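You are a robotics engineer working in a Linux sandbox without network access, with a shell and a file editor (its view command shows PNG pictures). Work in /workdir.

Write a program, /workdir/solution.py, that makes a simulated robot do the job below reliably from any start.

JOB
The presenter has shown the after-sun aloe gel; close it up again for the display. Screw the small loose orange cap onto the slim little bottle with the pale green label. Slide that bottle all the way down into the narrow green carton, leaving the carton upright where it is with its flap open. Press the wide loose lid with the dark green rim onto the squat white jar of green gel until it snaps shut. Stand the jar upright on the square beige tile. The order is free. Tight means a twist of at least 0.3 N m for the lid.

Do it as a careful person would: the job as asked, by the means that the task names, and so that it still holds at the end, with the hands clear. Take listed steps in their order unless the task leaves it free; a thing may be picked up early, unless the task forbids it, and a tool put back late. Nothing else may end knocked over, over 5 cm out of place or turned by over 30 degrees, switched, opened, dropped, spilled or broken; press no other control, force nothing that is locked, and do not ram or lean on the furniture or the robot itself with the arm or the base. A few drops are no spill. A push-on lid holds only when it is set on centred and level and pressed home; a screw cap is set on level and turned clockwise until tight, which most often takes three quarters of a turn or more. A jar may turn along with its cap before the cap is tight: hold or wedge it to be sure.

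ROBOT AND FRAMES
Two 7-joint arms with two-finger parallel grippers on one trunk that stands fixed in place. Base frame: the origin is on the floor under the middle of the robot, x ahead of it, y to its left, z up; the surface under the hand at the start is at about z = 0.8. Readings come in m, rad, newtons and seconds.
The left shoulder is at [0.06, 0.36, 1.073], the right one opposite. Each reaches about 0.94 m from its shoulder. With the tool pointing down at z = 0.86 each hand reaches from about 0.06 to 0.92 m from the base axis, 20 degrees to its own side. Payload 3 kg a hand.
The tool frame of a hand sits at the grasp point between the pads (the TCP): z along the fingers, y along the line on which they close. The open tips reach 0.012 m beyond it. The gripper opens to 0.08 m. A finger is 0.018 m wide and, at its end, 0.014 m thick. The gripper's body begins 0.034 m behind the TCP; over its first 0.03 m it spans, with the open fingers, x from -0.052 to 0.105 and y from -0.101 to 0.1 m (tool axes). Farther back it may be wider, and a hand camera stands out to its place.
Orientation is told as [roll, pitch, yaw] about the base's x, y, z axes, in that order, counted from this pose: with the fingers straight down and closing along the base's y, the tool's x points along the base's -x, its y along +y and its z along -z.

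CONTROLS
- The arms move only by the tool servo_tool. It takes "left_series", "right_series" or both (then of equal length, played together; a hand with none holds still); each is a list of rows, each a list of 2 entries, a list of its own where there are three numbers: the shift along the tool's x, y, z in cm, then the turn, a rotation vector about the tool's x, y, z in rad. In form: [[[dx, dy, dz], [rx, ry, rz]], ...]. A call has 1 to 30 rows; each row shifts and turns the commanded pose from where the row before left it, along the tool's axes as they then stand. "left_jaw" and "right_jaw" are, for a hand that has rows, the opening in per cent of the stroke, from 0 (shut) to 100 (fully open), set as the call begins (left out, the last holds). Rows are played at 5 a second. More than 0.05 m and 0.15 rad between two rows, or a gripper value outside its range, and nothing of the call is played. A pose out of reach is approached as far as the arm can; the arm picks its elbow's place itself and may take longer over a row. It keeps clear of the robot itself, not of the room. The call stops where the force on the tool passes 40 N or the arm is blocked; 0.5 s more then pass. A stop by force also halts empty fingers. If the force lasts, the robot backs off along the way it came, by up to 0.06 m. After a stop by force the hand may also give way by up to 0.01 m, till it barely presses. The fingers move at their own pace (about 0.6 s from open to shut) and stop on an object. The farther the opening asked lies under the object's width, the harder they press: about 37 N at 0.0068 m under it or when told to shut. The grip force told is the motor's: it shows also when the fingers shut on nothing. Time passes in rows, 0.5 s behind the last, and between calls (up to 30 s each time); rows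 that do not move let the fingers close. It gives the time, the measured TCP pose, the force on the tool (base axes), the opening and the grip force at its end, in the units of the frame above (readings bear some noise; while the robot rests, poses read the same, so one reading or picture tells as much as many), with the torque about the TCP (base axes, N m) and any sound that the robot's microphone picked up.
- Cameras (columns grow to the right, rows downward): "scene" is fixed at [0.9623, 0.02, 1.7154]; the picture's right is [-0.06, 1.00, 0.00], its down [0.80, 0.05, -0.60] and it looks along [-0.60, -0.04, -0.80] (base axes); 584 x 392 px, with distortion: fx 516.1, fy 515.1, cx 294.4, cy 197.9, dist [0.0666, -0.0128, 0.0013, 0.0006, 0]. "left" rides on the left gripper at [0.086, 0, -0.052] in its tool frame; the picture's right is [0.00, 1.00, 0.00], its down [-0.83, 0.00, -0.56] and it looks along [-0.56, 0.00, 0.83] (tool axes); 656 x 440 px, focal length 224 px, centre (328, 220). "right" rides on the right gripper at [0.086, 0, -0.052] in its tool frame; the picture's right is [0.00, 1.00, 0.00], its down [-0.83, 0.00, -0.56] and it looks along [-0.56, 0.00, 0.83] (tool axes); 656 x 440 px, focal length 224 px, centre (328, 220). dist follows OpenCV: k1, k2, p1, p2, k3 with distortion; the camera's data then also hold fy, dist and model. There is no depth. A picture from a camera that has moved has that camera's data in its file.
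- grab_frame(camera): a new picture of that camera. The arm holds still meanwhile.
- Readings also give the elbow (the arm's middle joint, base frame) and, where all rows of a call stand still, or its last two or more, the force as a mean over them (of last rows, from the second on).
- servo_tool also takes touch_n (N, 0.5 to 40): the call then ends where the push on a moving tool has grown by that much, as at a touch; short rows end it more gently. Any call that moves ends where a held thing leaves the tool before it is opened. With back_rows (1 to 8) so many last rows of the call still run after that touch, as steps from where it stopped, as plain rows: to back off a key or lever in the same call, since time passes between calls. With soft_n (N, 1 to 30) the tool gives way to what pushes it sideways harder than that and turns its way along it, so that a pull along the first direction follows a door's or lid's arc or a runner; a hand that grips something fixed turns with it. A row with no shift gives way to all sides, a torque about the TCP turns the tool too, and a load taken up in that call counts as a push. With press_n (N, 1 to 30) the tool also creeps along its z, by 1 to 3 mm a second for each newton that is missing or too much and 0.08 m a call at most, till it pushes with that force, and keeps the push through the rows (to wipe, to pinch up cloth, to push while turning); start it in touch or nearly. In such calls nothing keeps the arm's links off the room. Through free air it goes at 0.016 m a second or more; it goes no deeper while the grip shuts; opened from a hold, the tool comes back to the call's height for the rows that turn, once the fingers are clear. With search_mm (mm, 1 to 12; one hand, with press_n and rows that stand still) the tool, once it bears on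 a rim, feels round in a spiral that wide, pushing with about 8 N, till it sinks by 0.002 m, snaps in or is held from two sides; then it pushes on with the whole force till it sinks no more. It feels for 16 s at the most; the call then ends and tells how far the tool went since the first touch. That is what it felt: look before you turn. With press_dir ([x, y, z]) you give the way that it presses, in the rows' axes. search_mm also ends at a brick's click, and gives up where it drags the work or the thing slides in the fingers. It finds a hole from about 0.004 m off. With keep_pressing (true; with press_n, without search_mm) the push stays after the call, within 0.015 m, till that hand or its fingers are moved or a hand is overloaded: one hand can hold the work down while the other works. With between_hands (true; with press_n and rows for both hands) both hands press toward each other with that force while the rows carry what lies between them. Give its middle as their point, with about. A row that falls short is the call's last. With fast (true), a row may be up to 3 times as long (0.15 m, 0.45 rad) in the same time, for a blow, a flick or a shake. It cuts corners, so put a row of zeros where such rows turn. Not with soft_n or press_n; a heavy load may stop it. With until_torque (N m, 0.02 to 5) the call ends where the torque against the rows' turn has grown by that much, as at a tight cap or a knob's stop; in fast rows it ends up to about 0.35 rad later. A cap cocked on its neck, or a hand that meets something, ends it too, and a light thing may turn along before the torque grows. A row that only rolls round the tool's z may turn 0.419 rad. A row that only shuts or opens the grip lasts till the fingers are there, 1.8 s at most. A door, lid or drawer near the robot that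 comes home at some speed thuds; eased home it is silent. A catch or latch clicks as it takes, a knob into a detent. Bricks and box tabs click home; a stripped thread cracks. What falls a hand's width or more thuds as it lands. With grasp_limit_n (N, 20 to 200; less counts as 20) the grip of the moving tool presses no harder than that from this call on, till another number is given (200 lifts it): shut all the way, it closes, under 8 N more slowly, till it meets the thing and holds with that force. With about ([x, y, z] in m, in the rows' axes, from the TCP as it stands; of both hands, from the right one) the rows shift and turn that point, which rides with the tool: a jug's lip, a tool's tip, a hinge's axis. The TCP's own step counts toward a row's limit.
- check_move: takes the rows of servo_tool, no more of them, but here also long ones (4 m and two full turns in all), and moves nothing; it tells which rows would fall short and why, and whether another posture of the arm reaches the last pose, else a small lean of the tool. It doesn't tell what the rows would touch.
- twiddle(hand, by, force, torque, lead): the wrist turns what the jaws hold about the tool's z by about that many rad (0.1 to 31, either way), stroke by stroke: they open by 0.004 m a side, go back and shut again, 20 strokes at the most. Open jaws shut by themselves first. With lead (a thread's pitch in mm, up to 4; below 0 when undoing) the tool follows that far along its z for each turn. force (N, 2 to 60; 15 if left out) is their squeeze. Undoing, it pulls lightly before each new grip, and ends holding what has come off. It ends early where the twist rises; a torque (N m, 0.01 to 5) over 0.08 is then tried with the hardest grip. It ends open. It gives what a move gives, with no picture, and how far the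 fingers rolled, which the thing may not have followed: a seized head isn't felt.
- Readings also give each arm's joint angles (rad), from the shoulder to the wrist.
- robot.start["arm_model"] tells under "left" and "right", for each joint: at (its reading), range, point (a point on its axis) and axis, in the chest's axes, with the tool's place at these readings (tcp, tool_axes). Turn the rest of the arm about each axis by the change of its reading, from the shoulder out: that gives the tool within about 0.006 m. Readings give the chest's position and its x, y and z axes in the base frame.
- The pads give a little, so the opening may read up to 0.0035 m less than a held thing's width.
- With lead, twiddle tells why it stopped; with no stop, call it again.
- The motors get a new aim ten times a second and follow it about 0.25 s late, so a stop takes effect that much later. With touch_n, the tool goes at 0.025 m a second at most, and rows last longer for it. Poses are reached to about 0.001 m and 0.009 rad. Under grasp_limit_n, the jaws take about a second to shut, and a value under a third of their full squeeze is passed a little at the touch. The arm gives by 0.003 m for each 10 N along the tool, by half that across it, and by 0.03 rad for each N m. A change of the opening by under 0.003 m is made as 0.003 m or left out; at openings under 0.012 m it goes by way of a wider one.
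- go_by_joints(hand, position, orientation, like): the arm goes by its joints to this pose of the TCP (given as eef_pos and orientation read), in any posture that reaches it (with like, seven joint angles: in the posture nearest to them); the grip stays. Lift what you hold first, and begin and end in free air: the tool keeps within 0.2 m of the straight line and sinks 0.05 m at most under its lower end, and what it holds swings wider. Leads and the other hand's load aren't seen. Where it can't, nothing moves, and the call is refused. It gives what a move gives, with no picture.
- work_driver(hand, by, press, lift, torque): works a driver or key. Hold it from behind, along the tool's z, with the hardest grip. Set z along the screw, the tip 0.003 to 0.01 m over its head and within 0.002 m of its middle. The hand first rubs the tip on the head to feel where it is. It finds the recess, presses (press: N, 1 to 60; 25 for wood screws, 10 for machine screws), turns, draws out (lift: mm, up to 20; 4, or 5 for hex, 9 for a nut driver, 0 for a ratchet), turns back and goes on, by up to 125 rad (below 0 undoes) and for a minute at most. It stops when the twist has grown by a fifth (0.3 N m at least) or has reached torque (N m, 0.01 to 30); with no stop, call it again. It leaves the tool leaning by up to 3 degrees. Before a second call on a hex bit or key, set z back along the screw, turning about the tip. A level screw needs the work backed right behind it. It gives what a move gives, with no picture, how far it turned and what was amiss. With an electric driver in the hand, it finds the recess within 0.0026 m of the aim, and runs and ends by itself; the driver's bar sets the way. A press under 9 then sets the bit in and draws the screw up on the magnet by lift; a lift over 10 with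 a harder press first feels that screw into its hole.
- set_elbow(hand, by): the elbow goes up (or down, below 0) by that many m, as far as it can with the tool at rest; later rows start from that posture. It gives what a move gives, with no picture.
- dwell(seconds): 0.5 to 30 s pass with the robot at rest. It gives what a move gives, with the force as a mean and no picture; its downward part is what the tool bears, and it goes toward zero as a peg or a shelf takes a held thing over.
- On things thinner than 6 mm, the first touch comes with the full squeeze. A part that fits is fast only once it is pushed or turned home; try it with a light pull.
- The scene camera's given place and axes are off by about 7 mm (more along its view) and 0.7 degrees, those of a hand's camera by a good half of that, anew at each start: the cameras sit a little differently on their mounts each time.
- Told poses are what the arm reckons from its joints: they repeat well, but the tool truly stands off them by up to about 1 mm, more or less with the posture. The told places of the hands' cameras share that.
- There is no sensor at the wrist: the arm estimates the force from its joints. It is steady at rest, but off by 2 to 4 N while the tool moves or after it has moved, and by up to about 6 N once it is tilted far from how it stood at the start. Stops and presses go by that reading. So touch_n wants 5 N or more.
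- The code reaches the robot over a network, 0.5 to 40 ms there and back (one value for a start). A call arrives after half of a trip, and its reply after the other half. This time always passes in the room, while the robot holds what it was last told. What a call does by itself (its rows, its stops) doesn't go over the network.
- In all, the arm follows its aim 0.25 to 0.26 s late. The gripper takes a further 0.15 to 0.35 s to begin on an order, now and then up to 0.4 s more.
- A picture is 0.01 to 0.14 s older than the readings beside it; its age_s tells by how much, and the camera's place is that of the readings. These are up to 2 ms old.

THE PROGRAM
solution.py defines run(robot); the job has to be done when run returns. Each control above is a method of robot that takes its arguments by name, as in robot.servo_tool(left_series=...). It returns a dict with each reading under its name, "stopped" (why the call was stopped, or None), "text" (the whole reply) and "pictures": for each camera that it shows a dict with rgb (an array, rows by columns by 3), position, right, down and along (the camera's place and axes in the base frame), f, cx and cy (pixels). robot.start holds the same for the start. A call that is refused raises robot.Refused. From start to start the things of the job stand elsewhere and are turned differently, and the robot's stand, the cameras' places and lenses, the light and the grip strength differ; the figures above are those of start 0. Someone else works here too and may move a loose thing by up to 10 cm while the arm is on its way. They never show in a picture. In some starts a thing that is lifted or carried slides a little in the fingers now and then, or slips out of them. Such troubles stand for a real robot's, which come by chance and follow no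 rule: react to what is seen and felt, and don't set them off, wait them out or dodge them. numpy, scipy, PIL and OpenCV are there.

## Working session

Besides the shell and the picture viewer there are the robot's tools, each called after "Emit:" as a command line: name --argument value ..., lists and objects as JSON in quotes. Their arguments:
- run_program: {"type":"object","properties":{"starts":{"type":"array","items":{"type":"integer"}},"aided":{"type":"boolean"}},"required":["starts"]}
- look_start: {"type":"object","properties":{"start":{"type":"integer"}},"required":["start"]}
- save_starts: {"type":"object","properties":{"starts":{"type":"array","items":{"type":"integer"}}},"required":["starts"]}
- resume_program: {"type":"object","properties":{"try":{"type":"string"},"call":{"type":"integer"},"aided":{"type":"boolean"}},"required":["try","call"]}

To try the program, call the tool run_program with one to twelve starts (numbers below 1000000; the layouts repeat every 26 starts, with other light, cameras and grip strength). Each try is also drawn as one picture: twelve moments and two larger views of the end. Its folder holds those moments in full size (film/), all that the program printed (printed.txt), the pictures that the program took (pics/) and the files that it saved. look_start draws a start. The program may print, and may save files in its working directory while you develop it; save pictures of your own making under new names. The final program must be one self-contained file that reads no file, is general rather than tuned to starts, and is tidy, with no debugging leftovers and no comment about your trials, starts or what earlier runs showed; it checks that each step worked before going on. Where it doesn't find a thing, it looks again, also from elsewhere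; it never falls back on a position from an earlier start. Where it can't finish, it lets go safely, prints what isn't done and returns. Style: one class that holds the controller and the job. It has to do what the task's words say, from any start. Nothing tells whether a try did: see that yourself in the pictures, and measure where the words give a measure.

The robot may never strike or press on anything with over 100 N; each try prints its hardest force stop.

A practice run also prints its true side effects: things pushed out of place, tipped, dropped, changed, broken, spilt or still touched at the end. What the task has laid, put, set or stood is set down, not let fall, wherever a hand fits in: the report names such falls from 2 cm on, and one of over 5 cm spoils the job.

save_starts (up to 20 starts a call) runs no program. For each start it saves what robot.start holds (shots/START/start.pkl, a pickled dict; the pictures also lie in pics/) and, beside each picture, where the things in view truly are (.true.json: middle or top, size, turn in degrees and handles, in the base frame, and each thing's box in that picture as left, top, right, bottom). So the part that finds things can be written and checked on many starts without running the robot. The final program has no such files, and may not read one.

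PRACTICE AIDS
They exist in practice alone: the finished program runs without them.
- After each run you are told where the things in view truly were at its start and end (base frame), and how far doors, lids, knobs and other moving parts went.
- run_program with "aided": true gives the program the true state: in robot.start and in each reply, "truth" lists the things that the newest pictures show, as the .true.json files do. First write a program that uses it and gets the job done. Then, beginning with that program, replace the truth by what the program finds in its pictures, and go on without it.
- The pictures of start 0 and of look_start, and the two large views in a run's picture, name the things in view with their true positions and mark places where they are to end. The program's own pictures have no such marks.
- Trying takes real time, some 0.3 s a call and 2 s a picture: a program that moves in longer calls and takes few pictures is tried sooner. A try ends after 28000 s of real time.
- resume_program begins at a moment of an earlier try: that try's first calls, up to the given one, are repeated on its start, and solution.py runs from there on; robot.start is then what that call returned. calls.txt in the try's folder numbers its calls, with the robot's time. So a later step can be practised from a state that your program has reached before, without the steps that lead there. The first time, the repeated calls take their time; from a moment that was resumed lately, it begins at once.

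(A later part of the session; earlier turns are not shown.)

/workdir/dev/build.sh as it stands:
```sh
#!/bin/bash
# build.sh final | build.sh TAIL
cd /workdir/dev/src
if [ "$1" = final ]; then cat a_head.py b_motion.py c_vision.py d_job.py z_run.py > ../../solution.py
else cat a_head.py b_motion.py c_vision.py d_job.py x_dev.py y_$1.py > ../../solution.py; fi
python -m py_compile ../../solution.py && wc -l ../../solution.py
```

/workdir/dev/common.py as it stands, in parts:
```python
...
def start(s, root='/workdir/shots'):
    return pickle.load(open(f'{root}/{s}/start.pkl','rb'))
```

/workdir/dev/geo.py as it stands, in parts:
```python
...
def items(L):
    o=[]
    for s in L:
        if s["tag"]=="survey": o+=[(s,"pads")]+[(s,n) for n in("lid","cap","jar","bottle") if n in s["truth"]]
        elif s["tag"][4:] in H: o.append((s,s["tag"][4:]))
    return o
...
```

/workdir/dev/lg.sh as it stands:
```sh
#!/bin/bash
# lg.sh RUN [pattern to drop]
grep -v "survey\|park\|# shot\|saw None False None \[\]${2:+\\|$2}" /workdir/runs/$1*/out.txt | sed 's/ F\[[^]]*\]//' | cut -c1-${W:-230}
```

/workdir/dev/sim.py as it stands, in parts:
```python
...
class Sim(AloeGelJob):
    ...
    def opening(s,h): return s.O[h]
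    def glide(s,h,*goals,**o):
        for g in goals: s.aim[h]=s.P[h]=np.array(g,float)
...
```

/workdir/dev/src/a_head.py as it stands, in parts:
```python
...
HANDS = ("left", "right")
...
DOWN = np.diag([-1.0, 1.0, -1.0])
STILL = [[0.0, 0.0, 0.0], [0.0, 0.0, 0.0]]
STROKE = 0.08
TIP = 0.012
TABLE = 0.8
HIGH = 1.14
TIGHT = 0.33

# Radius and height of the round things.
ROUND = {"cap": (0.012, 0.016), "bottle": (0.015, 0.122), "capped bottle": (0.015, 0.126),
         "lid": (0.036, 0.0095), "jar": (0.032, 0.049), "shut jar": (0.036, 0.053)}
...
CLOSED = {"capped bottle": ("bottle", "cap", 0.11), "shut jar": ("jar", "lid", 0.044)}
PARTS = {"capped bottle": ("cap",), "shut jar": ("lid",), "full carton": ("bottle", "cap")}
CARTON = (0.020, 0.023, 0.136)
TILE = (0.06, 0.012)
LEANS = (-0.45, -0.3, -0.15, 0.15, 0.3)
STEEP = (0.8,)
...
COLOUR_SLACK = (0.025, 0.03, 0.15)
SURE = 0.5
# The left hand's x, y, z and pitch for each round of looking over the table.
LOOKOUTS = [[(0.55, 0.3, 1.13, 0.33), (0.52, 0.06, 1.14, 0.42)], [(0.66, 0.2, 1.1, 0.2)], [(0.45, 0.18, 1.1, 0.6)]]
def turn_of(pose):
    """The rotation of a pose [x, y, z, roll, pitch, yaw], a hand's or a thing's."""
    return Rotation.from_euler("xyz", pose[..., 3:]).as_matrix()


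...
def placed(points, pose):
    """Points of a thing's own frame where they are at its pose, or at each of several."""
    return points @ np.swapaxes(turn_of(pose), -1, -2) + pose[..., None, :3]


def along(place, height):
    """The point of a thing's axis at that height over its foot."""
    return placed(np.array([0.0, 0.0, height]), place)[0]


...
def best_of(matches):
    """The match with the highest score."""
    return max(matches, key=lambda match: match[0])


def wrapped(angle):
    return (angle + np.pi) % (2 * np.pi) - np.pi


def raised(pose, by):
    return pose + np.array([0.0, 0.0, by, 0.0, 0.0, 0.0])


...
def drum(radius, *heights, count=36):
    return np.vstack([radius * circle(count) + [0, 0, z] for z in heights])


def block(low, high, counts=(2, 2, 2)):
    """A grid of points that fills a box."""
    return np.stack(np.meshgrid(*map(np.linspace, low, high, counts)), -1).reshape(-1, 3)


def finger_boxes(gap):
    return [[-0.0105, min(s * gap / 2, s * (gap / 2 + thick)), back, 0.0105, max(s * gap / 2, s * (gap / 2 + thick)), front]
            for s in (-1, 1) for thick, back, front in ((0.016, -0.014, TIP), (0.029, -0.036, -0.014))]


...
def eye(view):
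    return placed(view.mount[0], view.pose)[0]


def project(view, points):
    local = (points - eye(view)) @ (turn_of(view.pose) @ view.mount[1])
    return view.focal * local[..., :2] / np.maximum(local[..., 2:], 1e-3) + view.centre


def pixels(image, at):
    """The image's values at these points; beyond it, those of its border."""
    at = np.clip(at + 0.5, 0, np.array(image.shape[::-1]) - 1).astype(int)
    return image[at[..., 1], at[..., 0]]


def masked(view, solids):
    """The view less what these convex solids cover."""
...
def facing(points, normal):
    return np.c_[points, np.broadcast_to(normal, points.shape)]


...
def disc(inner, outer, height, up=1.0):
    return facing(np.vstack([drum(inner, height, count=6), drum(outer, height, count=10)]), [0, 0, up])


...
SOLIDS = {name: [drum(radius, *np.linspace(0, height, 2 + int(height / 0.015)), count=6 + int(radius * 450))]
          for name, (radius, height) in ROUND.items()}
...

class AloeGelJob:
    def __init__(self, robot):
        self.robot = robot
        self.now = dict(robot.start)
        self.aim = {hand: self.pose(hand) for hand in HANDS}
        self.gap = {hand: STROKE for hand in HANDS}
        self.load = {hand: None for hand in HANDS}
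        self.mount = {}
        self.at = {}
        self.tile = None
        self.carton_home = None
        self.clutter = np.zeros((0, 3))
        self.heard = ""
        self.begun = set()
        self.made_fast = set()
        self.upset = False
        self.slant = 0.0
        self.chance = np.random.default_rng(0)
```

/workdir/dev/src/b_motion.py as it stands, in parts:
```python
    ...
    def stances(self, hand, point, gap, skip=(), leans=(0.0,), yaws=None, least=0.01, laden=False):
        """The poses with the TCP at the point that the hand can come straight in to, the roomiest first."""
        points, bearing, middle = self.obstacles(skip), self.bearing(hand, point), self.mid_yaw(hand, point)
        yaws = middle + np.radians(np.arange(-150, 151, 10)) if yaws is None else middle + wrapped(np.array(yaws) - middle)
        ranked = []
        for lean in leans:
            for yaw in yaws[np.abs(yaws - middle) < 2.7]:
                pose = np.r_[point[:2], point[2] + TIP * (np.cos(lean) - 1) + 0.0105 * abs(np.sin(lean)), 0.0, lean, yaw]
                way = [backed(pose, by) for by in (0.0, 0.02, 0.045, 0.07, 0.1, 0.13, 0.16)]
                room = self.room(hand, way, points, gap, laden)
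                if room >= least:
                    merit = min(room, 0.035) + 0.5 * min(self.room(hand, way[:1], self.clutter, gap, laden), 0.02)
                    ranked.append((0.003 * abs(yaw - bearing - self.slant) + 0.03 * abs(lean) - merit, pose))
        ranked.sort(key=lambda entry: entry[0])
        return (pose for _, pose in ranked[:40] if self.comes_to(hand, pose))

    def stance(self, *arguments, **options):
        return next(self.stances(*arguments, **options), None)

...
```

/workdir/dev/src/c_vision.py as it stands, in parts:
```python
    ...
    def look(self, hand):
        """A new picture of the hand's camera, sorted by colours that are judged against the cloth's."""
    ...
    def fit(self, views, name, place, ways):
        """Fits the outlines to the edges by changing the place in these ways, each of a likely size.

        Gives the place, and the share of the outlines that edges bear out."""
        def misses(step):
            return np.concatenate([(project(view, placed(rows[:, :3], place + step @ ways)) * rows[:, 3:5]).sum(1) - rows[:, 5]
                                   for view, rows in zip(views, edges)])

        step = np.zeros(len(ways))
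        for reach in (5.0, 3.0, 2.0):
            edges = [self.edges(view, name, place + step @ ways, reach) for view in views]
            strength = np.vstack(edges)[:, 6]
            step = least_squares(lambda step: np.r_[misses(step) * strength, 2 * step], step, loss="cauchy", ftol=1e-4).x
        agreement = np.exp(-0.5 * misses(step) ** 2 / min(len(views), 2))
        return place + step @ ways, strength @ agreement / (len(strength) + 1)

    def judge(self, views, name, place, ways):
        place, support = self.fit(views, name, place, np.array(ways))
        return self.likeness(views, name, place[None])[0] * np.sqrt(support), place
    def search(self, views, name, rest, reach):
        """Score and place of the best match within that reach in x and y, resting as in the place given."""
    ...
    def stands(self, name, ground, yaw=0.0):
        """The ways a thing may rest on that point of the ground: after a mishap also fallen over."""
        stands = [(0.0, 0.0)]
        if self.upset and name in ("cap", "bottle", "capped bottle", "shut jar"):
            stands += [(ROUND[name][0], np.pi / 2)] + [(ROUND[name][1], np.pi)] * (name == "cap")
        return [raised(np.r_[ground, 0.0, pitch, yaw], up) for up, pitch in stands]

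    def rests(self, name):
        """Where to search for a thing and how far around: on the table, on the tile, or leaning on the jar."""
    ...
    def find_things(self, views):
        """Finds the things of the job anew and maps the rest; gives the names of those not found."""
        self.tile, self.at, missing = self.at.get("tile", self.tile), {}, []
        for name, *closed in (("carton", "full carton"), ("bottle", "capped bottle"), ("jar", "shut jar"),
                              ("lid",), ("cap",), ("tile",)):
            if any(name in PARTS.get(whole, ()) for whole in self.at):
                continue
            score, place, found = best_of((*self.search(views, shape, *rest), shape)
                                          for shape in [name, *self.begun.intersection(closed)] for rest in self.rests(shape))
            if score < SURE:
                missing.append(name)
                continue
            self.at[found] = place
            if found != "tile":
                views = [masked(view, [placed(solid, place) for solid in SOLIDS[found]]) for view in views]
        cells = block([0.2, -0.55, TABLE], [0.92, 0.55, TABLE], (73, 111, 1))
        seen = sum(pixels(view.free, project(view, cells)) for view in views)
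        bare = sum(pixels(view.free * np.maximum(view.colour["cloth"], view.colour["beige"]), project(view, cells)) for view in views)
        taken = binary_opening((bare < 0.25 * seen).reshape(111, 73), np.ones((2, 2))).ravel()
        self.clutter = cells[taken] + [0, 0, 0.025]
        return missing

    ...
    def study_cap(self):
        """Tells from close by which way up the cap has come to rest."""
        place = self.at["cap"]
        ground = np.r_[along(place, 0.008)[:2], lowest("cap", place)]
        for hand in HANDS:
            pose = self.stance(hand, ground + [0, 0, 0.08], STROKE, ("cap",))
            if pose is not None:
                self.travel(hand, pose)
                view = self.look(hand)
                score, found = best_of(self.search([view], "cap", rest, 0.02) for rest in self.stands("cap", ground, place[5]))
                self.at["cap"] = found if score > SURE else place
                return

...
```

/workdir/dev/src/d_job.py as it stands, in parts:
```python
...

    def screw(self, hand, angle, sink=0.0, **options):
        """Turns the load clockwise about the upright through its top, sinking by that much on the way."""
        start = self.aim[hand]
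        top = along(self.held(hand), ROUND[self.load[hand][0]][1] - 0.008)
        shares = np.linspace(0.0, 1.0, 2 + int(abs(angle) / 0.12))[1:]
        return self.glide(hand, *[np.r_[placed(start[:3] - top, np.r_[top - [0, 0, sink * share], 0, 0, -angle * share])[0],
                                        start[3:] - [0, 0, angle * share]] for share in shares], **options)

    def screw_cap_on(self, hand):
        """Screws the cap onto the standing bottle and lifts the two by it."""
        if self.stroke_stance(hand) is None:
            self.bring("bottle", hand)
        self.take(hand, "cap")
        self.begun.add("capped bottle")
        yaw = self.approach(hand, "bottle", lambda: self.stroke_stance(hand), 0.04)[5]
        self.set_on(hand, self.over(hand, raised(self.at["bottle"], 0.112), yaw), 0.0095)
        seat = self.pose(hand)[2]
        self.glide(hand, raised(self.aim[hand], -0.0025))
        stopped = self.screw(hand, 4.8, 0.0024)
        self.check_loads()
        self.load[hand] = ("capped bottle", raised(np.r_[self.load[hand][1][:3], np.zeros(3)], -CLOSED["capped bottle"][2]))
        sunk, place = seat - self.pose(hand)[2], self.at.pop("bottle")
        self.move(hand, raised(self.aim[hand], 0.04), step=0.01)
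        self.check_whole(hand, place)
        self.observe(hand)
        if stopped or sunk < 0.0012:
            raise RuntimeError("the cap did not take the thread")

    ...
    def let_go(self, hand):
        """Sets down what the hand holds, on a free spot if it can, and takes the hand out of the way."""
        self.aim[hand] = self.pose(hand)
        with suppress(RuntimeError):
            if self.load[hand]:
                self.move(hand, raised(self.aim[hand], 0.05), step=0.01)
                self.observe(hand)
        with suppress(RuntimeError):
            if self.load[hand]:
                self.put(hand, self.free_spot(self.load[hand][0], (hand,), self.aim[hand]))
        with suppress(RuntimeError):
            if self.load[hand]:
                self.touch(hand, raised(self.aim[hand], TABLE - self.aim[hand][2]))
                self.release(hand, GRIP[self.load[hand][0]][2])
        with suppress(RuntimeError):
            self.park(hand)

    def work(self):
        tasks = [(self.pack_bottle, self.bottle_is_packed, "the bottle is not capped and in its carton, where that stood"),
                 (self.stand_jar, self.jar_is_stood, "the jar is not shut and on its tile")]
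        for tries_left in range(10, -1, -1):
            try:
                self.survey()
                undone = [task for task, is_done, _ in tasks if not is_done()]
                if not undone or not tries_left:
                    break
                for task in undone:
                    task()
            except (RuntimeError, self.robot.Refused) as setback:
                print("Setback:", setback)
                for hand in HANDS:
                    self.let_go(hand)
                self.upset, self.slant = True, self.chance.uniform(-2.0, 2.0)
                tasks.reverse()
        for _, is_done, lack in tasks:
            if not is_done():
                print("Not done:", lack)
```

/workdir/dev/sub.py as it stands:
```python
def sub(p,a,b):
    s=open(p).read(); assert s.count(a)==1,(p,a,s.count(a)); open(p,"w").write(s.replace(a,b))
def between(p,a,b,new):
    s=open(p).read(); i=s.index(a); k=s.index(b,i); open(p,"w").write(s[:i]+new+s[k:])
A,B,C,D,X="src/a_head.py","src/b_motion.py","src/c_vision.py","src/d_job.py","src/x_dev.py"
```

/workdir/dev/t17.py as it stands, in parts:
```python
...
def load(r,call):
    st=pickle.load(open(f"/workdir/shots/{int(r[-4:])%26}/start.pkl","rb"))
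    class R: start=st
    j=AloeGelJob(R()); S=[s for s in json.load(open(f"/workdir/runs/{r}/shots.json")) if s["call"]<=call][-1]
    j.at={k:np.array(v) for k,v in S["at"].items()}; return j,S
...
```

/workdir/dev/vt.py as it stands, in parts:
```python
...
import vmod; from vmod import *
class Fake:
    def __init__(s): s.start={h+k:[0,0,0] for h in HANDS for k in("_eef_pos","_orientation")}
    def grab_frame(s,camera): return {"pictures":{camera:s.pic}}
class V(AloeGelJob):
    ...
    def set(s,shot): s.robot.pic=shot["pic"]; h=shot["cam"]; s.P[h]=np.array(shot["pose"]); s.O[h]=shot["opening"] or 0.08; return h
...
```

```bash
cd /workdir/dev; W=270 ./lg.sh 027_start2039 | sed "s/('E',[^)]*)//; s/ Tz[^ ]*//" | cut -c1-200
```

```text
  # found {'carton': (0.89, [-0.5, 0.5, 0.0], 0.0), 'capped bottle': (0.91, [-0.9, 1.5, 0.0], 1.6), 'shut jar': (0.68, [-4.7, -2.0, -12.5], 0.0)} missing [('tile', 0.32)] 2067
  # found {'carton': (0.89, [-0.5, 0.5, 0.0], 0.0), 'capped bottle': (0.9, [-0.9, 1.4, 0.0], 1.6), 'shut jar': (0.68, [-4.7, -2.0, -12.5], 0.0), 'tile': (0.54, [15.3, 3.5, 0.0], 0.0)} missing [] 2006
21 t257 pick/jaws l [0.3291,0.5597,1.1974][-0.004,-0.005,0.002] o0.044 g0.1    
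22 t263 approach/travel l [0.569,0.0442,0.9978][0.002,-0.445,3.016] o0.044 g0.1    
  # saw capped bottle True (0.56, [2.6, 0.2, 0.0]) []
24 t266 approach/travel l [0.5035,0.0511,0.8537][0.002,-0.449,3.021] o0.044 g0.2    
  # saw capped bottle False (0.13, [2.6, 0.2, 0.0]) []
26 t268 bring/pick l [0.4931,0.0513,0.8351][0.002,-0.449,3.02] o0.044 g0.1    
27 t270 pick/touch l [0.4849,0.0528,0.8182][0.002,-0.449,3.02] o0.044 g0.2    
28 t272 pick/jaws l [0.485,0.0528,0.8182][0.002,-0.449,3.02] o0.0288 g38.0    bottle[0.446,0.058,0.815]y84t90 cap[0.39,0.065,0.815]y-97t90
29 t273 bring/pick l [0.4961,0.0516,0.8403][0.002,-0.447,3.02] o0.0288 g37.9    bottle[0.458,0.056,0.837]y85t90 cap[0.401,0.064,0.836]y-97t90
30 t274 bring/pick l [0.5112,0.0494,0.8722][-0.003,-0.454,3.023] o0.0288 g37.9    bottle[0.473,0.054,0.869]y81t90 cap[0.417,0.062,0.869]y-98t90
  # held capped bottle 0.01 [-0.0241  0.      0.0081  0.      2.0198  0.    ] [2.6, -0.6, 0.2]
  # SETBACK RuntimeError: the capped bottle does not sit well in the fingers
33 t276 let_go l [0.5108,0.0491,0.9222][-0.006,-0.455,3.023] o0.0288 g38.1    bottle[0.472,0.054,0.919]y81t90 cap[0.416,0.061,0.919]y-98t90
  # held capped bottle 0.01 [-0.0241  0.      0.0081  0.      2.0198  0.    ] [3.2, -1.1, 0.2]
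35 t280 put/travel l [0.5404,-0.0997,0.8493][0.0,-0.454,-2.426] o0.0288 g37.8    bottle[0.511,-0.125,0.846]y130t90 cap[0.468,-0.162,0.846]y-49t90
36 t284 put/touch l [0.5414,-0.099,0.818][0.0,-0.452,-2.417] o0.0288 g38.0  TOUCH  bottle[0.512,-0.125,0.815]y131t90 cap[0.469,-0.162,0.815]y-49t90
37 t285 release/jaws l [0.5403,-0.0995,0.8179][0.0,-0.452,-2.417] o0.0436 g0.2    bottle[0.508,-0.122,0.815]y131t90 cap[0.466,-0.159,0.815]y-49t90
38 t286 let_go/put l [0.5566,-0.0854,0.8629][0.0,-0.452,-2.416] o0.0436 g0.1    
  # found {'carton': (0.87, [-0.3, 0.3, 0.0], 0.0), 'capped bottle': (0.87, [-0.0, 1.0, 0.0], 1.6), 'shut jar': (0.96, [-1.2, -0.7, -0.5], 0.0), 'tile': (0.89, [-1.7, 1.4, 0.0], 0.0)} missing [] 2026
53 t321 pick/jaws l [0.3304,0.5598,1.1995][0.0,-0.005,-0.005] o0.0436 g0.1    
54 t326 approach/travel l [0.3532,-0.2576,0.9579][0.002,0.799,-2.416] o0.0436 g0.1    
  # saw capped bottle True (0.9, [1.3, 1.4, 0.0]) []
56 t328 approach/travel l [0.4413,-0.182,0.8467][0.006,0.8,-2.414] o0.0436 g0.1    
  # saw capped bottle True (0.9, [0.5, 0.8, 0.0]) []
58 t330 bring/pick l [0.4525,-0.1709,0.8309][-0.005,0.805,-2.421] o0.0436 g0.2    
59 t331 pick/touch l [0.4611,-0.1632,0.819][-0.005,0.803,-2.421] o0.0436 g0.0    
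60 t333 pick/jaws l [0.4616,-0.1627,0.8191][0.005,0.8,-2.416] o0.0226 g37.8    bottle[0.508,-0.121,0.815]y132t90 cap[0.466,-0.159,0.815]y-48t90
61 t334 bring/pick l [0.4484,-0.1749,0.8364][0.005,0.798,-2.416] o0.0226 g38.6    bottle[0.495,-0.133,0.832]y131t90 cap[0.453,-0.171,0.832]y-48t90
62 t335 bring/pick l [0.4293,-0.1913,0.8611][-0.005,0.801,-2.422] o0.0226 g37.5    bottle[0.476,-0.15,0.857]y132t90 cap[0.434,-0.187,0.857]y-48t90
  # held capped bottle 0.85 [-8.310e-02 -7.000e-04 -9.200e-02 -3.500e-03  7.676e-01  0.000e+00] [0.2, 0.7, 0.9]
65 t341 put/travel l [0.5204,-0.0996,0.9541][0.005,-0.765,-2.101] o0.0226 g37.9    bottle[0.518,-0.103,0.891]y83t0 cap[0.518,-0.104,0.948]y-41t0
66 t345 put/touch l [0.5201,-0.1005,0.9239][-0.004,-0.768,-2.087] o0.0226 g38.0  TOUCH  bottle[0.517,-0.104,0.861]y83t0 cap[0.518,-0.105,0.918]y-40t0
67 t346 release/jaws l [0.52,-0.1004,0.9238][-0.004,-0.768,-2.087] o0.0436 g0.0    cap[0.517,-0.104,0.917]y-40t0
68 t347 bring/put l [0.537,-0.0704,0.9599][-0.004,-0.768,-2.087] o0.0436 g0.1    
  # found {'carton': (0.88, [-0.2, 0.2, 0.0], 0.0), 'capped bottle': (0.92, [-0.2, 0.2, 0.0], 0.0), 'shut jar': (0.95, [-0.9, -0.8, -0.5], 0.0), 'tile': (0.89, [-1.2, 0.9, 0.0], 0.0)} missing [] 2044
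83 t385 pick/jaws l [0.3305,0.5592,1.2011][0.002,0.004,-0.002] o0.0436 g0.0    
84 t390 approach/travel l [0.5174,-0.1032,1.0001][0.0,0.0,-1.578] o0.0436 g0.2    
  # saw capped bottle True (0.87, [0.5, 0.8, 0.0]) []
86 t392 approach/travel l [0.5175,-0.1042,0.9634][-0.002,0.001,-1.58] o0.0436 g0.0    
  # saw capped bottle True (0.89, [0.3, 0.9, 0.0]) []
88 t394 take/pick l [0.5165,-0.1042,0.9421][0.0,0.001,-1.58] o0.0436 g0.1    
89 t395 pick/touch l [0.5171,-0.1036,0.9243][-0.002,0.001,-1.58] o0.0436 g0.1    
90 t397 pick/jaws l [0.5172,-0.1035,0.9241][-0.002,0.0,-1.58] o0.0226 g37.5    cap[0.517,-0.104,0.918]y-40t0
91 t398 take/pick l [0.5169,-0.1027,0.9489][-0.002,0.001,-1.58] o0.0226 g37.8    bottle[0.517,-0.103,0.886]y83t0 cap[0.517,-0.103,0.942]y-40t0
92 t399 take/pick l [0.5169,-0.103,0.9841][0.0,0.0,-1.58] o0.0126 g0.1  stopped in row 2 (left hand): the held thing left the tool; the commanded pose is now the measured one  bottle[0.515,-0.104,0.86
  # SETBACK RuntimeError: the capped bottle slipped out of the left hand
  # found {'carton': (0.89, [-0.3, 0.0, 0.0], 0.0), 'capped bottle': (0.92, [-0.7, -0.7, 0.0], 0.0), 'shut jar': (0.94, [-0.8, -1.1, -0.5], 0.0), 'tile': (0.89, [-1.0, 0.8, 0.0], 0.0)} missing [] 2018
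107 t432 pick/jaws l [0.3273,0.5595,1.1984][-0.004,0.002,0.007] o0.044 g0.1    
108 t435 approach/travel l [0.5141,-0.1034,0.9998][0.0,-0.002,-0.001] o0.044 g0.1    
  # saw capped bottle True (0.81, [-0.1, -0.4, 0.0]) []
110 t437 approach/travel l [0.5161,-0.1038,0.9634][-0.003,-0.002,-0.014] o0.044 g0.1    
  # saw capped bottle True (0.87, [0.0, 0.0, 0.0]) []
112 t438 take/pick l [0.5151,-0.1031,0.943][-0.001,0.0,-0.012] o0.044 g0.0    
113 t440 pick/touch l [0.515,-0.1029,0.9231][-0.001,0.002,-0.012] o0.044 g0.1    
114 t442 pick/jaws l [0.5152,-0.1031,0.9241][0.0,0.002,-0.012] o0.0228 g38.4    
115 t443 take/pick l [0.5152,-0.1026,0.9488][-0.001,0.002,-0.012] o0.0228 g38.1    bottle[0.515,-0.103,0.886]y78t0 cap[0.515,-0.103,0.942]y-46t0
116 t444 take/pick l [0.5149,-0.1034,0.9835][0.0,0.002,-0.012] o0.0228 g37.7    bottle[0.514,-0.104,0.921]y78t0 cap[0.514,-0.104,0.977]y-46t0
  # held capped bottle 0.85 [ 0.0006  0.0003 -0.1249  0.0015  0.0003  0.    ] [1.4, 0.8, -1.4]
119 t447 approach/travel l [0.4056,0.0994,1.1398][-0.002,0.002,-0.033] o0.0228 g38.3    bottle[0.405,0.099,1.077]y77t0 cap[0.405,0.099,1.133]y-47t0
  # held capped bottle 0.82 [ 1.00e-04  2.00e-04 -1.24e-01  2.60e-03 -1.80e-03  0.00e+00] [0.5, 0.3, -0.2]
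  # saw carton True (0.61, [-0.6, 0.5, 0.0]) []
121 t449 pack_bottle/box_bottle l [0.4068,0.1003,1.0682][0.0,0.002,-0.042] o0.0228 g37.8    bottle[0.406,0.1,1.005]y76t0 cap[0.406,0.1,1.062]y-47t0
122 t454 box_bottle/touch l [0.4068,0.1005,0.9509][0.0,0.002,-0.042] o0.0228 g38.4    bottle[0.406,0.1,0.888]y76t0 cap[0.406,0.1,0.944]y-47t0
123 t455 release/jaws l [0.4068,0.1004,0.951][0.0,0.002,-0.042] o0.0318 g0.1    bottle[0.406,0.1,0.863]y76t0 cap[0.406,0.1,0.919]y-47t0
  # found {'full carton': (0.94, [-0.6, 0.2, 0.0], 0.0), 'shut jar': (0.93, [-1.0, -0.8, -0.5], 0.0), 'tile': (0.9, [-1.4, 1.6, 0.0], 0.0)} missing [] 2060
138 t484 put_carton_back/jaws l [0.3322,0.5609,1.2005][-0.002,0.003,-0.002] o0.08 g0.1    
139 t487 put_carton_back/travel l [0.4063,0.1011,0.9587][0.003,0.004,-0.04] o0.08 g0.0    
140 t489 pack_bottle/put_carton_back l [0.4064,0.1004,0.928][0.002,0.002,-0.04] o0.08 g0.0    
141 t490 put_carton_back/jaws l [0.4065,0.1005,0.9281][-0.007,0.0,-0.04] o0.045 g11.2    cap[0.406,0.1,0.919]y-48t0
142 t492 pack_bottle/put_carton_back l [0.4123,0.0427,0.9585][-0.007,0.0,0.278] o0.045 g11.4    bottle[0.412,0.043,0.894]y94t0 carton[0.413,0.043,0.899]y-74t0 cap[0.412,0.043,0.95]y-29t0
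143 t496 put_carton_back/touch l [0.4125,0.0432,0.928][0.0,-0.002,0.276] o0.045 g10.5  TOUCH  bottle[0.413,0.044,0.863]y94t0 carton[0.413,0.044,0.868]y-74t0 cap[0.413,0.043,0.92]y-29t0
144 t497 put_carton_back/jaws l [0.4125,0.0433,0.9281][0.0,-0.002,0.276] o0.08 g0.0    bottle[0.412,0.044,0.863]y94t0 cap[0.412,0.044,0.919]y-29t0
  # found {'full carton': (0.95, [-0.4, 0.3, 0.0], 0.0), 'shut jar': (0.94, [-1.0, -0.6, -0.5], 0.0), 'tile': (0.89, [-1.0, 1.5, 0.0], 0.0)} missing [] 2012
```

```bash
cd /workdir/dev; ./build.sh final; awk 'length>120{print FILENAME":"FNR": "length}' src/[a-d]_*.py | wc -l; awk 'length>120{print FILENAME":"FNR":"$0}' src/[a-d]_*.py; python -m pyflakes ../solution.py 2>&1 | head; which black flake8 pycodestyle ruff
```

```text
1185 ../../solution.py
28
src/a_head.py:137:    return [[-0.0105, min(s * gap / 2, s * (gap / 2 + thick)), back, 0.0105, max(s * gap / 2, s * (gap / 2 + thick)), front]
src/a_head.py:202:    return [("amber", np.vstack([disc(0.003, 0.008, foot + 0.016), disc(0.0102, 0.0102, foot, -1.0), side])), ("orange", side)]
src/a_head.py:206:    return [("dark", facing(drum(0.0348, foot, foot + 0.0083), 0.0)), ("light", facing(drum(0.0258, foot + 0.0077), [0, 0, 1.0]))]
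src/a_head.py:222:    "bottle": BODY + [("deep", disc(0.001, 0.003, 0.122)), ("amber", facing(drum(0.0108, 0.1062, count=12), 0.7 * circle(12) + [0, 0, 0.3]))],
src/a_head.py:225:    "jar": [("deep", disc(0.006, 0.016, 0.04)), ("white", np.vstack([wall(0.031, 0.012, 0.044), disc(0.031, 0.031, 0.049)]))],
src/a_head.py:227:    "carton": [("deep", panel([-0.012, -0.015, 0.136], [0.012, 0.015, 0.136])), ("deep", disc(0.002, 0.005, 0.128))] + BOX,
src/a_head.py:241:    "bottle": [LABEL, ("dark", facing(drum(0.0076, 0.122), [0, 0, 1.0])), ("orange", facing(drum(0.01185, 0.105), circle(36)))],
src/b_motion.py:82:        return turn @ model["tcp"] + shift, turn @ np.transpose(model["tool_axes"]), np.array(points), np.array(directions)
src/b_motion.py:121:        return np.vstack([placed(solid, self.at[name]) for name in self.at if name not in skip for solid in SOLIDS[name]]
src/b_motion.py:125:        """The least distance of the hand from the points and the table, which only aloft counts for fingers and load."""
src/b_motion.py:154:        yaws = middle + np.radians(np.arange(-150, 151, 10)) if yaws is None else middle + wrapped(np.array(yaws) - middle)
src/b_motion.py:158:                pose = np.r_[point[:2], point[2] + TIP * (np.cos(lean) - 1) + 0.0105 * abs(np.sin(lean)), 0.0, lean, yaw]
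src/b_motion.py:196:            self.now.update(self.robot.go_by_joints(hand=hand, position=rest[:3].tolist(), orientation=[0, 0, 0], like=usual.tolist()))
src/c_vision.py:33:        return masked(view, [placed(block(box[:3], box[3:]) @ DOWN, view.pose) for box in finger_boxes(self.opening(hand))])
src/c_vision.py:94:            return np.concatenate([(project(view, placed(rows[:, :3], place + step @ ways)) * rows[:, 3:5]).sum(1) - rows[:, 5]
src/c_vision.py:101:            step = least_squares(lambda step: np.r_[misses(step) * strength, 2 * step], step, loss="cauchy", ftol=1e-4).x
src/c_vision.py:147:                    inside, around = (np.median(pixels(view.shade["light"], project(view, ring))) for ring in (middle, rim))
src/c_vision.py:164:            rests += [(self.at["jar"] + [0, 0, ROUND[name][0] * np.sin(pitch), 0, pitch, 0], 0.07) for pitch in (0.8, 1.0)]
src/c_vision.py:175:                                          for shape in [name, *self.begun.intersection(closed)] for rest in self.rests(shape))
src/c_vision.py:184:        bare = sum(pixels(view.free * np.maximum(view.colour["cloth"], view.colour["beige"]), project(view, cells)) for view in views)
src/c_vision.py:210:        for name in sorted(self.at, key=lambda name: (name == "tile", np.linalg.norm((self.at[name][:3] - eye(view))[:2]))):
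src/c_vision.py:212:            score, found = near if near[0] > SURE + 0.1 else best_of([near, self.search([view], name, self.at[name], 0.12)])
src/c_vision.py:227:                score, found = best_of(self.search([view], "cap", rest, 0.02) for rest in self.stands("cap", ground, place[5]))
src/d_job.py:178:        """Sees to it, with as few moves as will do, that the hand can take a thing from above; a fallen one is moved once."""
src/d_job.py:226:        return self.glide(hand, *[np.r_[placed(start[:3] - top, np.r_[top - [0, 0, sink * share], 0, 0, -angle * share])[0],
src/d_job.py:241:        self.load[hand] = ("capped bottle", raised(np.r_[self.load[hand][1][:3], np.zeros(3)], -CLOSED["capped bottle"][2]))
src/d_job.py:335:            here, there = (self.stance(hand, place[:3] + [0, 0, 0.128], STROKE, ("full carton",), yaws=[place[5] + turn])
src/d_job.py:437:        tasks = [(self.pack_bottle, self.bottle_is_packed, "the bottle is not capped and in its carton, where that stood"),
python3.13: No module named pyflakeswhich: no black in (/usr/local/sbin:/usr/local/bin:/usr/sbin:/usr/bin:/sbin:/bin)
which: no flake8 in (/usr/local/sbin:/usr/local/bin:/usr/sbin:/usr/bin:/sbin:/bin)
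which: no pycodestyle in (/usr/local/sbin:/usr/local/bin:/usr/sbin:/usr/bin:/sbin:/bin)
which: no ruff in (/usr/local/sbin:/usr/local/bin:/usr/sbin:/usr/bin:/sbin:/bin)
```

```bash
cd /workdir/dev; python - <<'E'
from sub import *
s=open(A).read()
open(A,"w").write('''"""Closes up the aloe gel: caps the bottle and boxes it, shuts the jar and stands it on its tile.

Things are found by fitting models of their colours and outlines to the hand cameras' pictures.
A hand's pose and a thing's place are both [x, y, z, roll, pitch, yaw]; a place is that of the thing's foot.
"""
'''+s)
sub(A,'''STROKE = 0.08
TIP = 0.012
TABLE = 0.8
HIGH = 1.14
TIGHT = 0.33
''','''STROKE = 0.08  # the widest opening
TIP = 0.012  # how far the fingertips reach beyond the TCP
TABLE = 0.8
HIGH = 1.14  # the height from which a hand comes in
TIGHT = 0.33  # the twist, in N m, that the cap has to take
''')
sub(A,'''PARTS = {''','''# The things that have gone into another.
PARTS = {''')
sub(A,'''CARTON = (0.020, 0.023, 0.136)
TILE = (0.06, 0.012)
LEANS''','''# Half the widths, and the height.
CARTON = (0.020, 0.023, 0.136)
TILE = (0.06, 0.012)
# Leans of the hand to get past a neighbour and to take a fallen thing; the hold on a fallen cap's two ends.
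LEANS''')
sub(A,'''SURE = 0.5
''','''SURE = 0.5  # the score from which a match counts
''')
sub(A,'''    """The rotation of a pose [x, y, z, roll, pitch, yaw], a hand's or a thing's."""''','''    """The rotation of a pose or a place, as a matrix."""''')
sub(A,'''    return [[-0.0105, min(s * gap / 2, s * (gap / 2 + thick)), back, 0.0105, max(s * gap / 2, s * (gap / 2 + thick)), front]
            for s in (-1, 1) for thick, back, front in ((0.016, -0.014, TIP), (0.029, -0.036, -0.014))]''',
'''    return [[-0.0105, near, back, 0.0105, near + thick, front]
            for thick, back, front in ((0.016, -0.014, TIP), (0.029, -0.036, -0.014))
            for near in (-gap / 2 - thick, gap / 2)]''')
sub(A,'''    return [("amber", np.vstack([disc(0.003, 0.008, foot + 0.016), disc(0.0102, 0.0102, foot, -1.0), side])), ("orange", side)]''',
'''    ends = [disc(0.003, 0.008, foot + 0.016), disc(0.0102, 0.0102, foot, -1.0)]
    return [("amber", np.vstack([*ends, side])), ("orange", side)]''')
sub(A,'''foot + 0.0083), 0.0)), ("light"''','''foot + 0.0083), 0.0)),
            ("light"''')
sub(A,'''("deep", disc(0.001, 0.003, 0.122)), ("amber", facing''','''("deep", disc(0.001, 0.003, 0.122)),
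                      ("amber", facing''')
sub(A,'''("deep", disc(0.006, 0.016, 0.04)), ("white"''','''("deep", disc(0.006, 0.016, 0.04)),
            ("white"''')
sub(A,'''[0.012, 0.015, 0.136])), ("deep"''','''[0.012, 0.015, 0.136])),
               ("deep"''')
sub(A,'''[0, 0, 1.0])), ("orange", facing(drum(0.01185''','''[0, 0, 1.0])),
               ("orange", facing(drum(0.01185''')
between(A,"class AloeGelJob:","        self.chance =",'''class AloeGelJob:
    """The controller of the two arms, and the job."""

    def __init__(self, robot):
        self.robot = robot
        self.setbacks = (RuntimeError, ValueError, LookupError, cv2.error, robot.Refused)
        self.now = dict(robot.start)  # the newest readings
        self.aim = {hand: self.pose(hand) for hand in HANDS}  # the commanded poses
        self.gap = {hand: STROKE for hand in HANDS}  # the opening asked, or the width held
        self.load = {hand: None for hand in HANDS}  # a held thing's name and its place in the hand's frame
        self.mount = {}  # how each camera sits on its hand
        self.at = {}  # the places of the things on the table
        self.tile = None  # the tile's place as last seen
        self.carton_home = None  # the carton's place before anything fell
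        self.clutter = np.zeros((0, 3))  # points over whatever else lies on the table
        self.heard = ""
        self.begun = set()  # the closed or filled things that may be there by now
        self.made_fast = set()  # "cap" and "lid", once known to be tight
        self.upset = False  # whether things may have fallen over
        self.slant = 0.0  # turns the favoured stance, so that a new try differs from the last
''')
sub(B,'''        return turn @ model["tcp"] + shift, turn @ np.transpose(model["tool_axes"]), np.array(points), np.array(directions)''',
'''        tcp, tool = turn @ model["tcp"] + shift, turn @ np.transpose(model["tool_axes"])
        return tcp, tool, np.array(points), np.array(directions)''')
sub(B,'''        return np.vstack([placed(solid, self.at[name]) for name in self.at if name not in skip for solid in SOLIDS[name]]
                         + [np.zeros((0, 3))])''','''        solids = [placed(solid, self.at[name]) for name in self.at if name not in skip for solid in SOLIDS[name]]
        return np.vstack([np.zeros((0, 3)), *solids])''')
sub(B,'''"""The least distance of the hand from the points and the table, which only aloft counts for fingers and load."""''',
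'''"""The least distance of the hand from the points and the table; fingers and load shun the table only aloft."""''')
sub(B,'''        yaws = middle + np.radians(np.arange(-150, 151, 10)) if yaws is None else middle + wrapped(np.array(yaws) - middle)
''','''        yaws = middle + (np.radians(np.arange(-150, 151, 10)) if yaws is None else wrapped(np.array(yaws) - middle))
''')
sub(B,'''            for yaw in yaws[np.abs(yaws - middle) < 2.7]:
                pose = np.r_[point[:2], point[2] + TIP * (np.cos(lean) - 1) + 0.0105 * abs(np.sin(lean)), 0.0, lean, yaw]''',
'''            height = point[2] + TIP * (np.cos(lean) - 1) + 0.0105 * abs(np.sin(lean))
            for yaw in yaws[np.abs(yaws - middle) < 2.7]:
                pose = np.r_[point[:2], height, 0.0, lean, yaw]''')
sub(B,'''position=rest[:3].tolist(), orientation=[0, 0, 0], like=usual.tolist()))''','''position=rest[:3].tolist(), orientation=[0, 0, 0],
                                                    like=usual.tolist()))''')
sub(C,'''        return masked(view, [placed(block(box[:3], box[3:]) @ DOWN, view.pose) for box in finger_boxes(self.opening(hand))])''',
'''        fingers = [block(box[:3], box[3:]) @ DOWN for box in finger_boxes(self.opening(hand))]
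        return masked(view, [placed(finger, view.pose) for finger in fingers])''')
between(C,"        def misses(step):","        agreement =",'''        def misses(step):
            return np.concatenate([
                (project(view, placed(rows[:, :3], place + step @ ways)) * rows[:, 3:5]).sum(1) - rows[:, 5]
                for view, rows in zip(views, edges)])

        def costs(step):
            return np.r_[misses(step) * strength, 2 * step]

        step = np.zeros(len(ways))
        for reach in (5.0, 3.0, 2.0):
            edges = [self.edges(view, name, place + step @ ways, reach) for view in views]
            strength = np.vstack(edges)[:, 6]
            step = least_squares(costs, step, loss="cauchy", ftol=1e-4).x
''')
sub(C,'''project(view, ring))) for ring in (middle, rim))''','''project(view, ring)))
                                      for ring in (middle, rim))''')
sub(C,'''            rests += [(self.at["jar"] + [0, 0, ROUND[name][0] * np.sin(pitch), 0, pitch, 0], 0.07) for pitch in (0.8, 1.0)]''',
'''            rests += [(self.at["jar"] + [0, 0, ROUND[name][0] * np.sin(pitch), 0, pitch, 0], 0.07)
                      for pitch in (0.8, 1.0)]''')
sub(C,'''            score, place, found = best_of((*self.search(views, shape, *rest), shape)
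                                          for shape in [name, *self.begun.intersection(closed)] for rest in self.rests(shape))''',
'''            shapes = [name, *self.begun.intersection(closed)]
            score, place, found = best_of((*self.search(views, shape, *rest), shape)
                                          for shape in shapes for rest in self.rests(shape))''')
sub(C,'''        bare = sum(pixels(view.free * np.maximum(view.colour["cloth"], view.colour["beige"]), project(view, cells)) for view in views)''',
'''        bare = sum(pixels(view.free * np.maximum(view.colour["cloth"], view.colour["beige"]), project(view, cells))
                   for view in views)''')
sub(C,'''        for name in sorted(self.at, key=lambda name: (name == "tile", np.linalg.norm((self.at[name][:3] - eye(view))[:2]))):
            near = self.search([view], name, self.at[name], 0.012)
            score, found = near if near[0] > SURE + 0.1 else best_of([near, self.search([view], name, self.at[name], 0.12)])
''','''        distance = {name: np.linalg.norm(place[:2] - eye(view)[:2]) for name, place in self.at.items()}
        for name in sorted(self.at, key=lambda name: (name == "tile", distance[name])):
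            score, found = near = self.search([view], name, self.at[name], 0.012)
            if score <= SURE + 0.1:
                score, found = best_of([near, self.search([view], name, self.at[name], 0.12)])
''')
sub(C,'''                view = self.look(hand)
                score, found = best_of(self.search([view], "cap", rest, 0.02) for rest in self.stands("cap", ground, place[5]))''',
'''                view, stands = self.look(hand), self.stands("cap", ground, place[5])
                score, found = best_of(self.search([view], "cap", rest, 0.02) for rest in stands)''')
sub(D,'''"""Sees to it, with as few moves as will do, that the hand can take a thing from above; a fallen one is moved once."""''',
'''"""Moves as few things as will do for the hand to take this one from above; a fallen one is moved once."""''')
between(D,"        shares = np.linspace(0.0, 1.0, 2 + int(abs(angle) / 0.12))[1:]","    def screw_cap_on",'''        poses = []
        for share in np.linspace(0.0, 1.0, 2 + int(abs(angle) / 0.12))[1:]:
            turned = np.r_[top - [0, 0, sink * share], 0.0, 0.0, -angle * share]
            poses.append(np.r_[placed(start[:3] - top, turned)[0], start[3:] + turned[3:]])
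        return self.glide(hand, *poses)

''')
sub(D,"def screw(self, hand, angle, sink=0.0, **options):","def screw(self, hand, angle, sink=0.0):")
sub(D,'''        self.load[hand] = ("capped bottle", raised(np.r_[self.load[hand][1][:3], np.zeros(3)], -CLOSED["capped bottle"][2]))''',
'''        cap = np.r_[self.load[hand][1][:3], np.zeros(3)]
        self.load[hand] = ("capped bottle", raised(cap, -CLOSED["capped bottle"][2]))''')
sub(D,'''            here, there = (self.stance(hand, place[:3] + [0, 0, 0.128], STROKE, ("full carton",), yaws=[place[5] + turn])
''','''            here, there = (self.stance(hand, along(place, 0.128), STROKE, ("full carton",), yaws=[place[5] + turn])
''')
sub(D,'"the bottle is not capped and in its carton, where that stood"','"the bottle is not capped and boxed where the carton stood"')
s=open(D).read().replace("suppress(RuntimeError)","suppress(*self.setbacks)").replace("except (RuntimeError, self.robot.Refused) as setback","except self.setbacks as setback"); open(D,"w").write(s)
sub(D,'''    def work(self):
''','''    def work(self):
        """Does what the table shows to be undone; after a setback, lets go and begins with the other task."""
''')
sub("vt.py","class Fake:\n","class Fake:\n    Refused=KeyError\n")
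E
./build.sh final; awk 'length>120{print FILENAME":"FNR":"$0}' src/[a-d]_*.py; grep -n "class \|Refused" sim.py | head
```

```text
1221 ../../solution.py
4:class Sim(AloeGelJob):
8:        class R:
9:            start=st; Refused=KeyboardInterrupt
```

```bash
cd /workdir/dev; python - <<'E'
import ast,re
s=open("../solution.py").read(); t=ast.parse(s)
names=[n.name for n in ast.walk(t) if isinstance(n,ast.FunctionDef)]+[x.id for n in t.body if isinstance(n,ast.Assign) for x in n.targets if isinstance(x,ast.Name)]+[a.asname or a.name for n in t.body if isinstance(n,(ast.Import,ast.ImportFrom)) for a in n.names]
print([n for n in names if len(re.findall(r"\b"+n+r"\b",s))<2])
print([c for c in ("cloth","beige","orange","amber","teal","white","pale","bleached","deep") if s.count('"'+c+'"')<2])
E
timeout 560 python sim.py 0.15 0.1 "range(8)" 2>&1 | tail -10 | cut -c1-220
```

```text
['__init__']
[]
Traceback (most recent call last):
  File "/workdir/dev/sim.py", line 65, in <module>
    slip,shift,seeds=float(sys.argv[1]),int(sys.argv[2]),eval(sys.argv[3]); n=bad=0
                                        ~~~^^^^^^^^^^^^^
ValueError: invalid literal for int() with base 10: '0.1'
```

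```bash
cd /workdir/dev; sed -n 48,80p sim.py; timeout 560 python sim.py 0.15 1 "range(1)" 2>&1 | tail -10 | cut -c1-220
```

```text
        if s.load[h] and s.nslip<2 and s.rng.random()<s.slip:
            n=s.load[h][0]
            for _ in range(50):
                xy=(a+s.rng.uniform(.1,1)*(goal-a))[:2]+s.rng.normal(size=2)*.02
                s.upset=True; p=s.stands(n,[*xy,.8],s.rng.uniform(-3,3)); p=p[s.rng.integers(len(p))] if s.rng.random()<.6 else p[0]
                if s.bare(n,p,.006):
                    s.lost[n]=p; s.load[h]=None; s.nslip+=1; s.ev.append(f"SLIP{np.round(p[[0,1,4,5]],2).tolist()}"); raise RuntimeError("slip")
    def let_go(s,h):
        if h=="left":
            m=traceback.format_exc().strip().splitlines()[-1].split(": ",1)[1]
            if m!="slip": s.ev.append("!"+m)
        super().let_go(h)
def one(L,seed,slip,shift):
    j=Sim(L,seed,slip,shift); t=time.time()
    with contextlib.redirect_stdout(io.StringIO()): j.work()
    return j,j.bottle_is_packed() and j.jar_is_stood(),time.time()-t
if __name__=="__main__":
    slip,shift,seeds=float(sys.argv[1]),int(sys.argv[2]),eval(sys.argv[3]); n=bad=0
    for seed in seeds:
        for L in sorted(SC):
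            j,ok,t=one(L,seed*100+L,slip,shift); n+=1; bad+=not ok
            if not ok or len(sys.argv)>4 or any(e[0]=="!" for e in j.ev): print(L,seed,"OK" if ok else "FAIL",f"{t:.0f}s",j.picks," ".join(j.ev)[:420],flush=True)
    print(bad,"of",n)
4 0 FAIL 71s 2 moved carton l:cap put[0.58, 0.14] r:capped bottle !the lid is hemmed in !the lid is hemmed in !the lid is hemmed in !the lid is hemmed in !the lid is hemmed in !the lid is hemmed in !the lid is hemmed in 
10 0 OK 71s 50 moved carton l:cap SLIP[0.56, 0.27, 0.0, 2.74] r:lid put[0.64, 0.02] r:lid put[0.47, -0.15] l:bottle put[0.58, 0.4] l:cap SLIP[0.58, 0.32, 3.14, -1.07] l:cap put[0.58, 0.2] l:cap put[0.58, 0.21] l:cap put[
1 of 24
```

```bash
cd /workdir/dev; ./build.sh final; cp ../solution.py old/final_a.py
```

```text
1221 ../../solution.py
```

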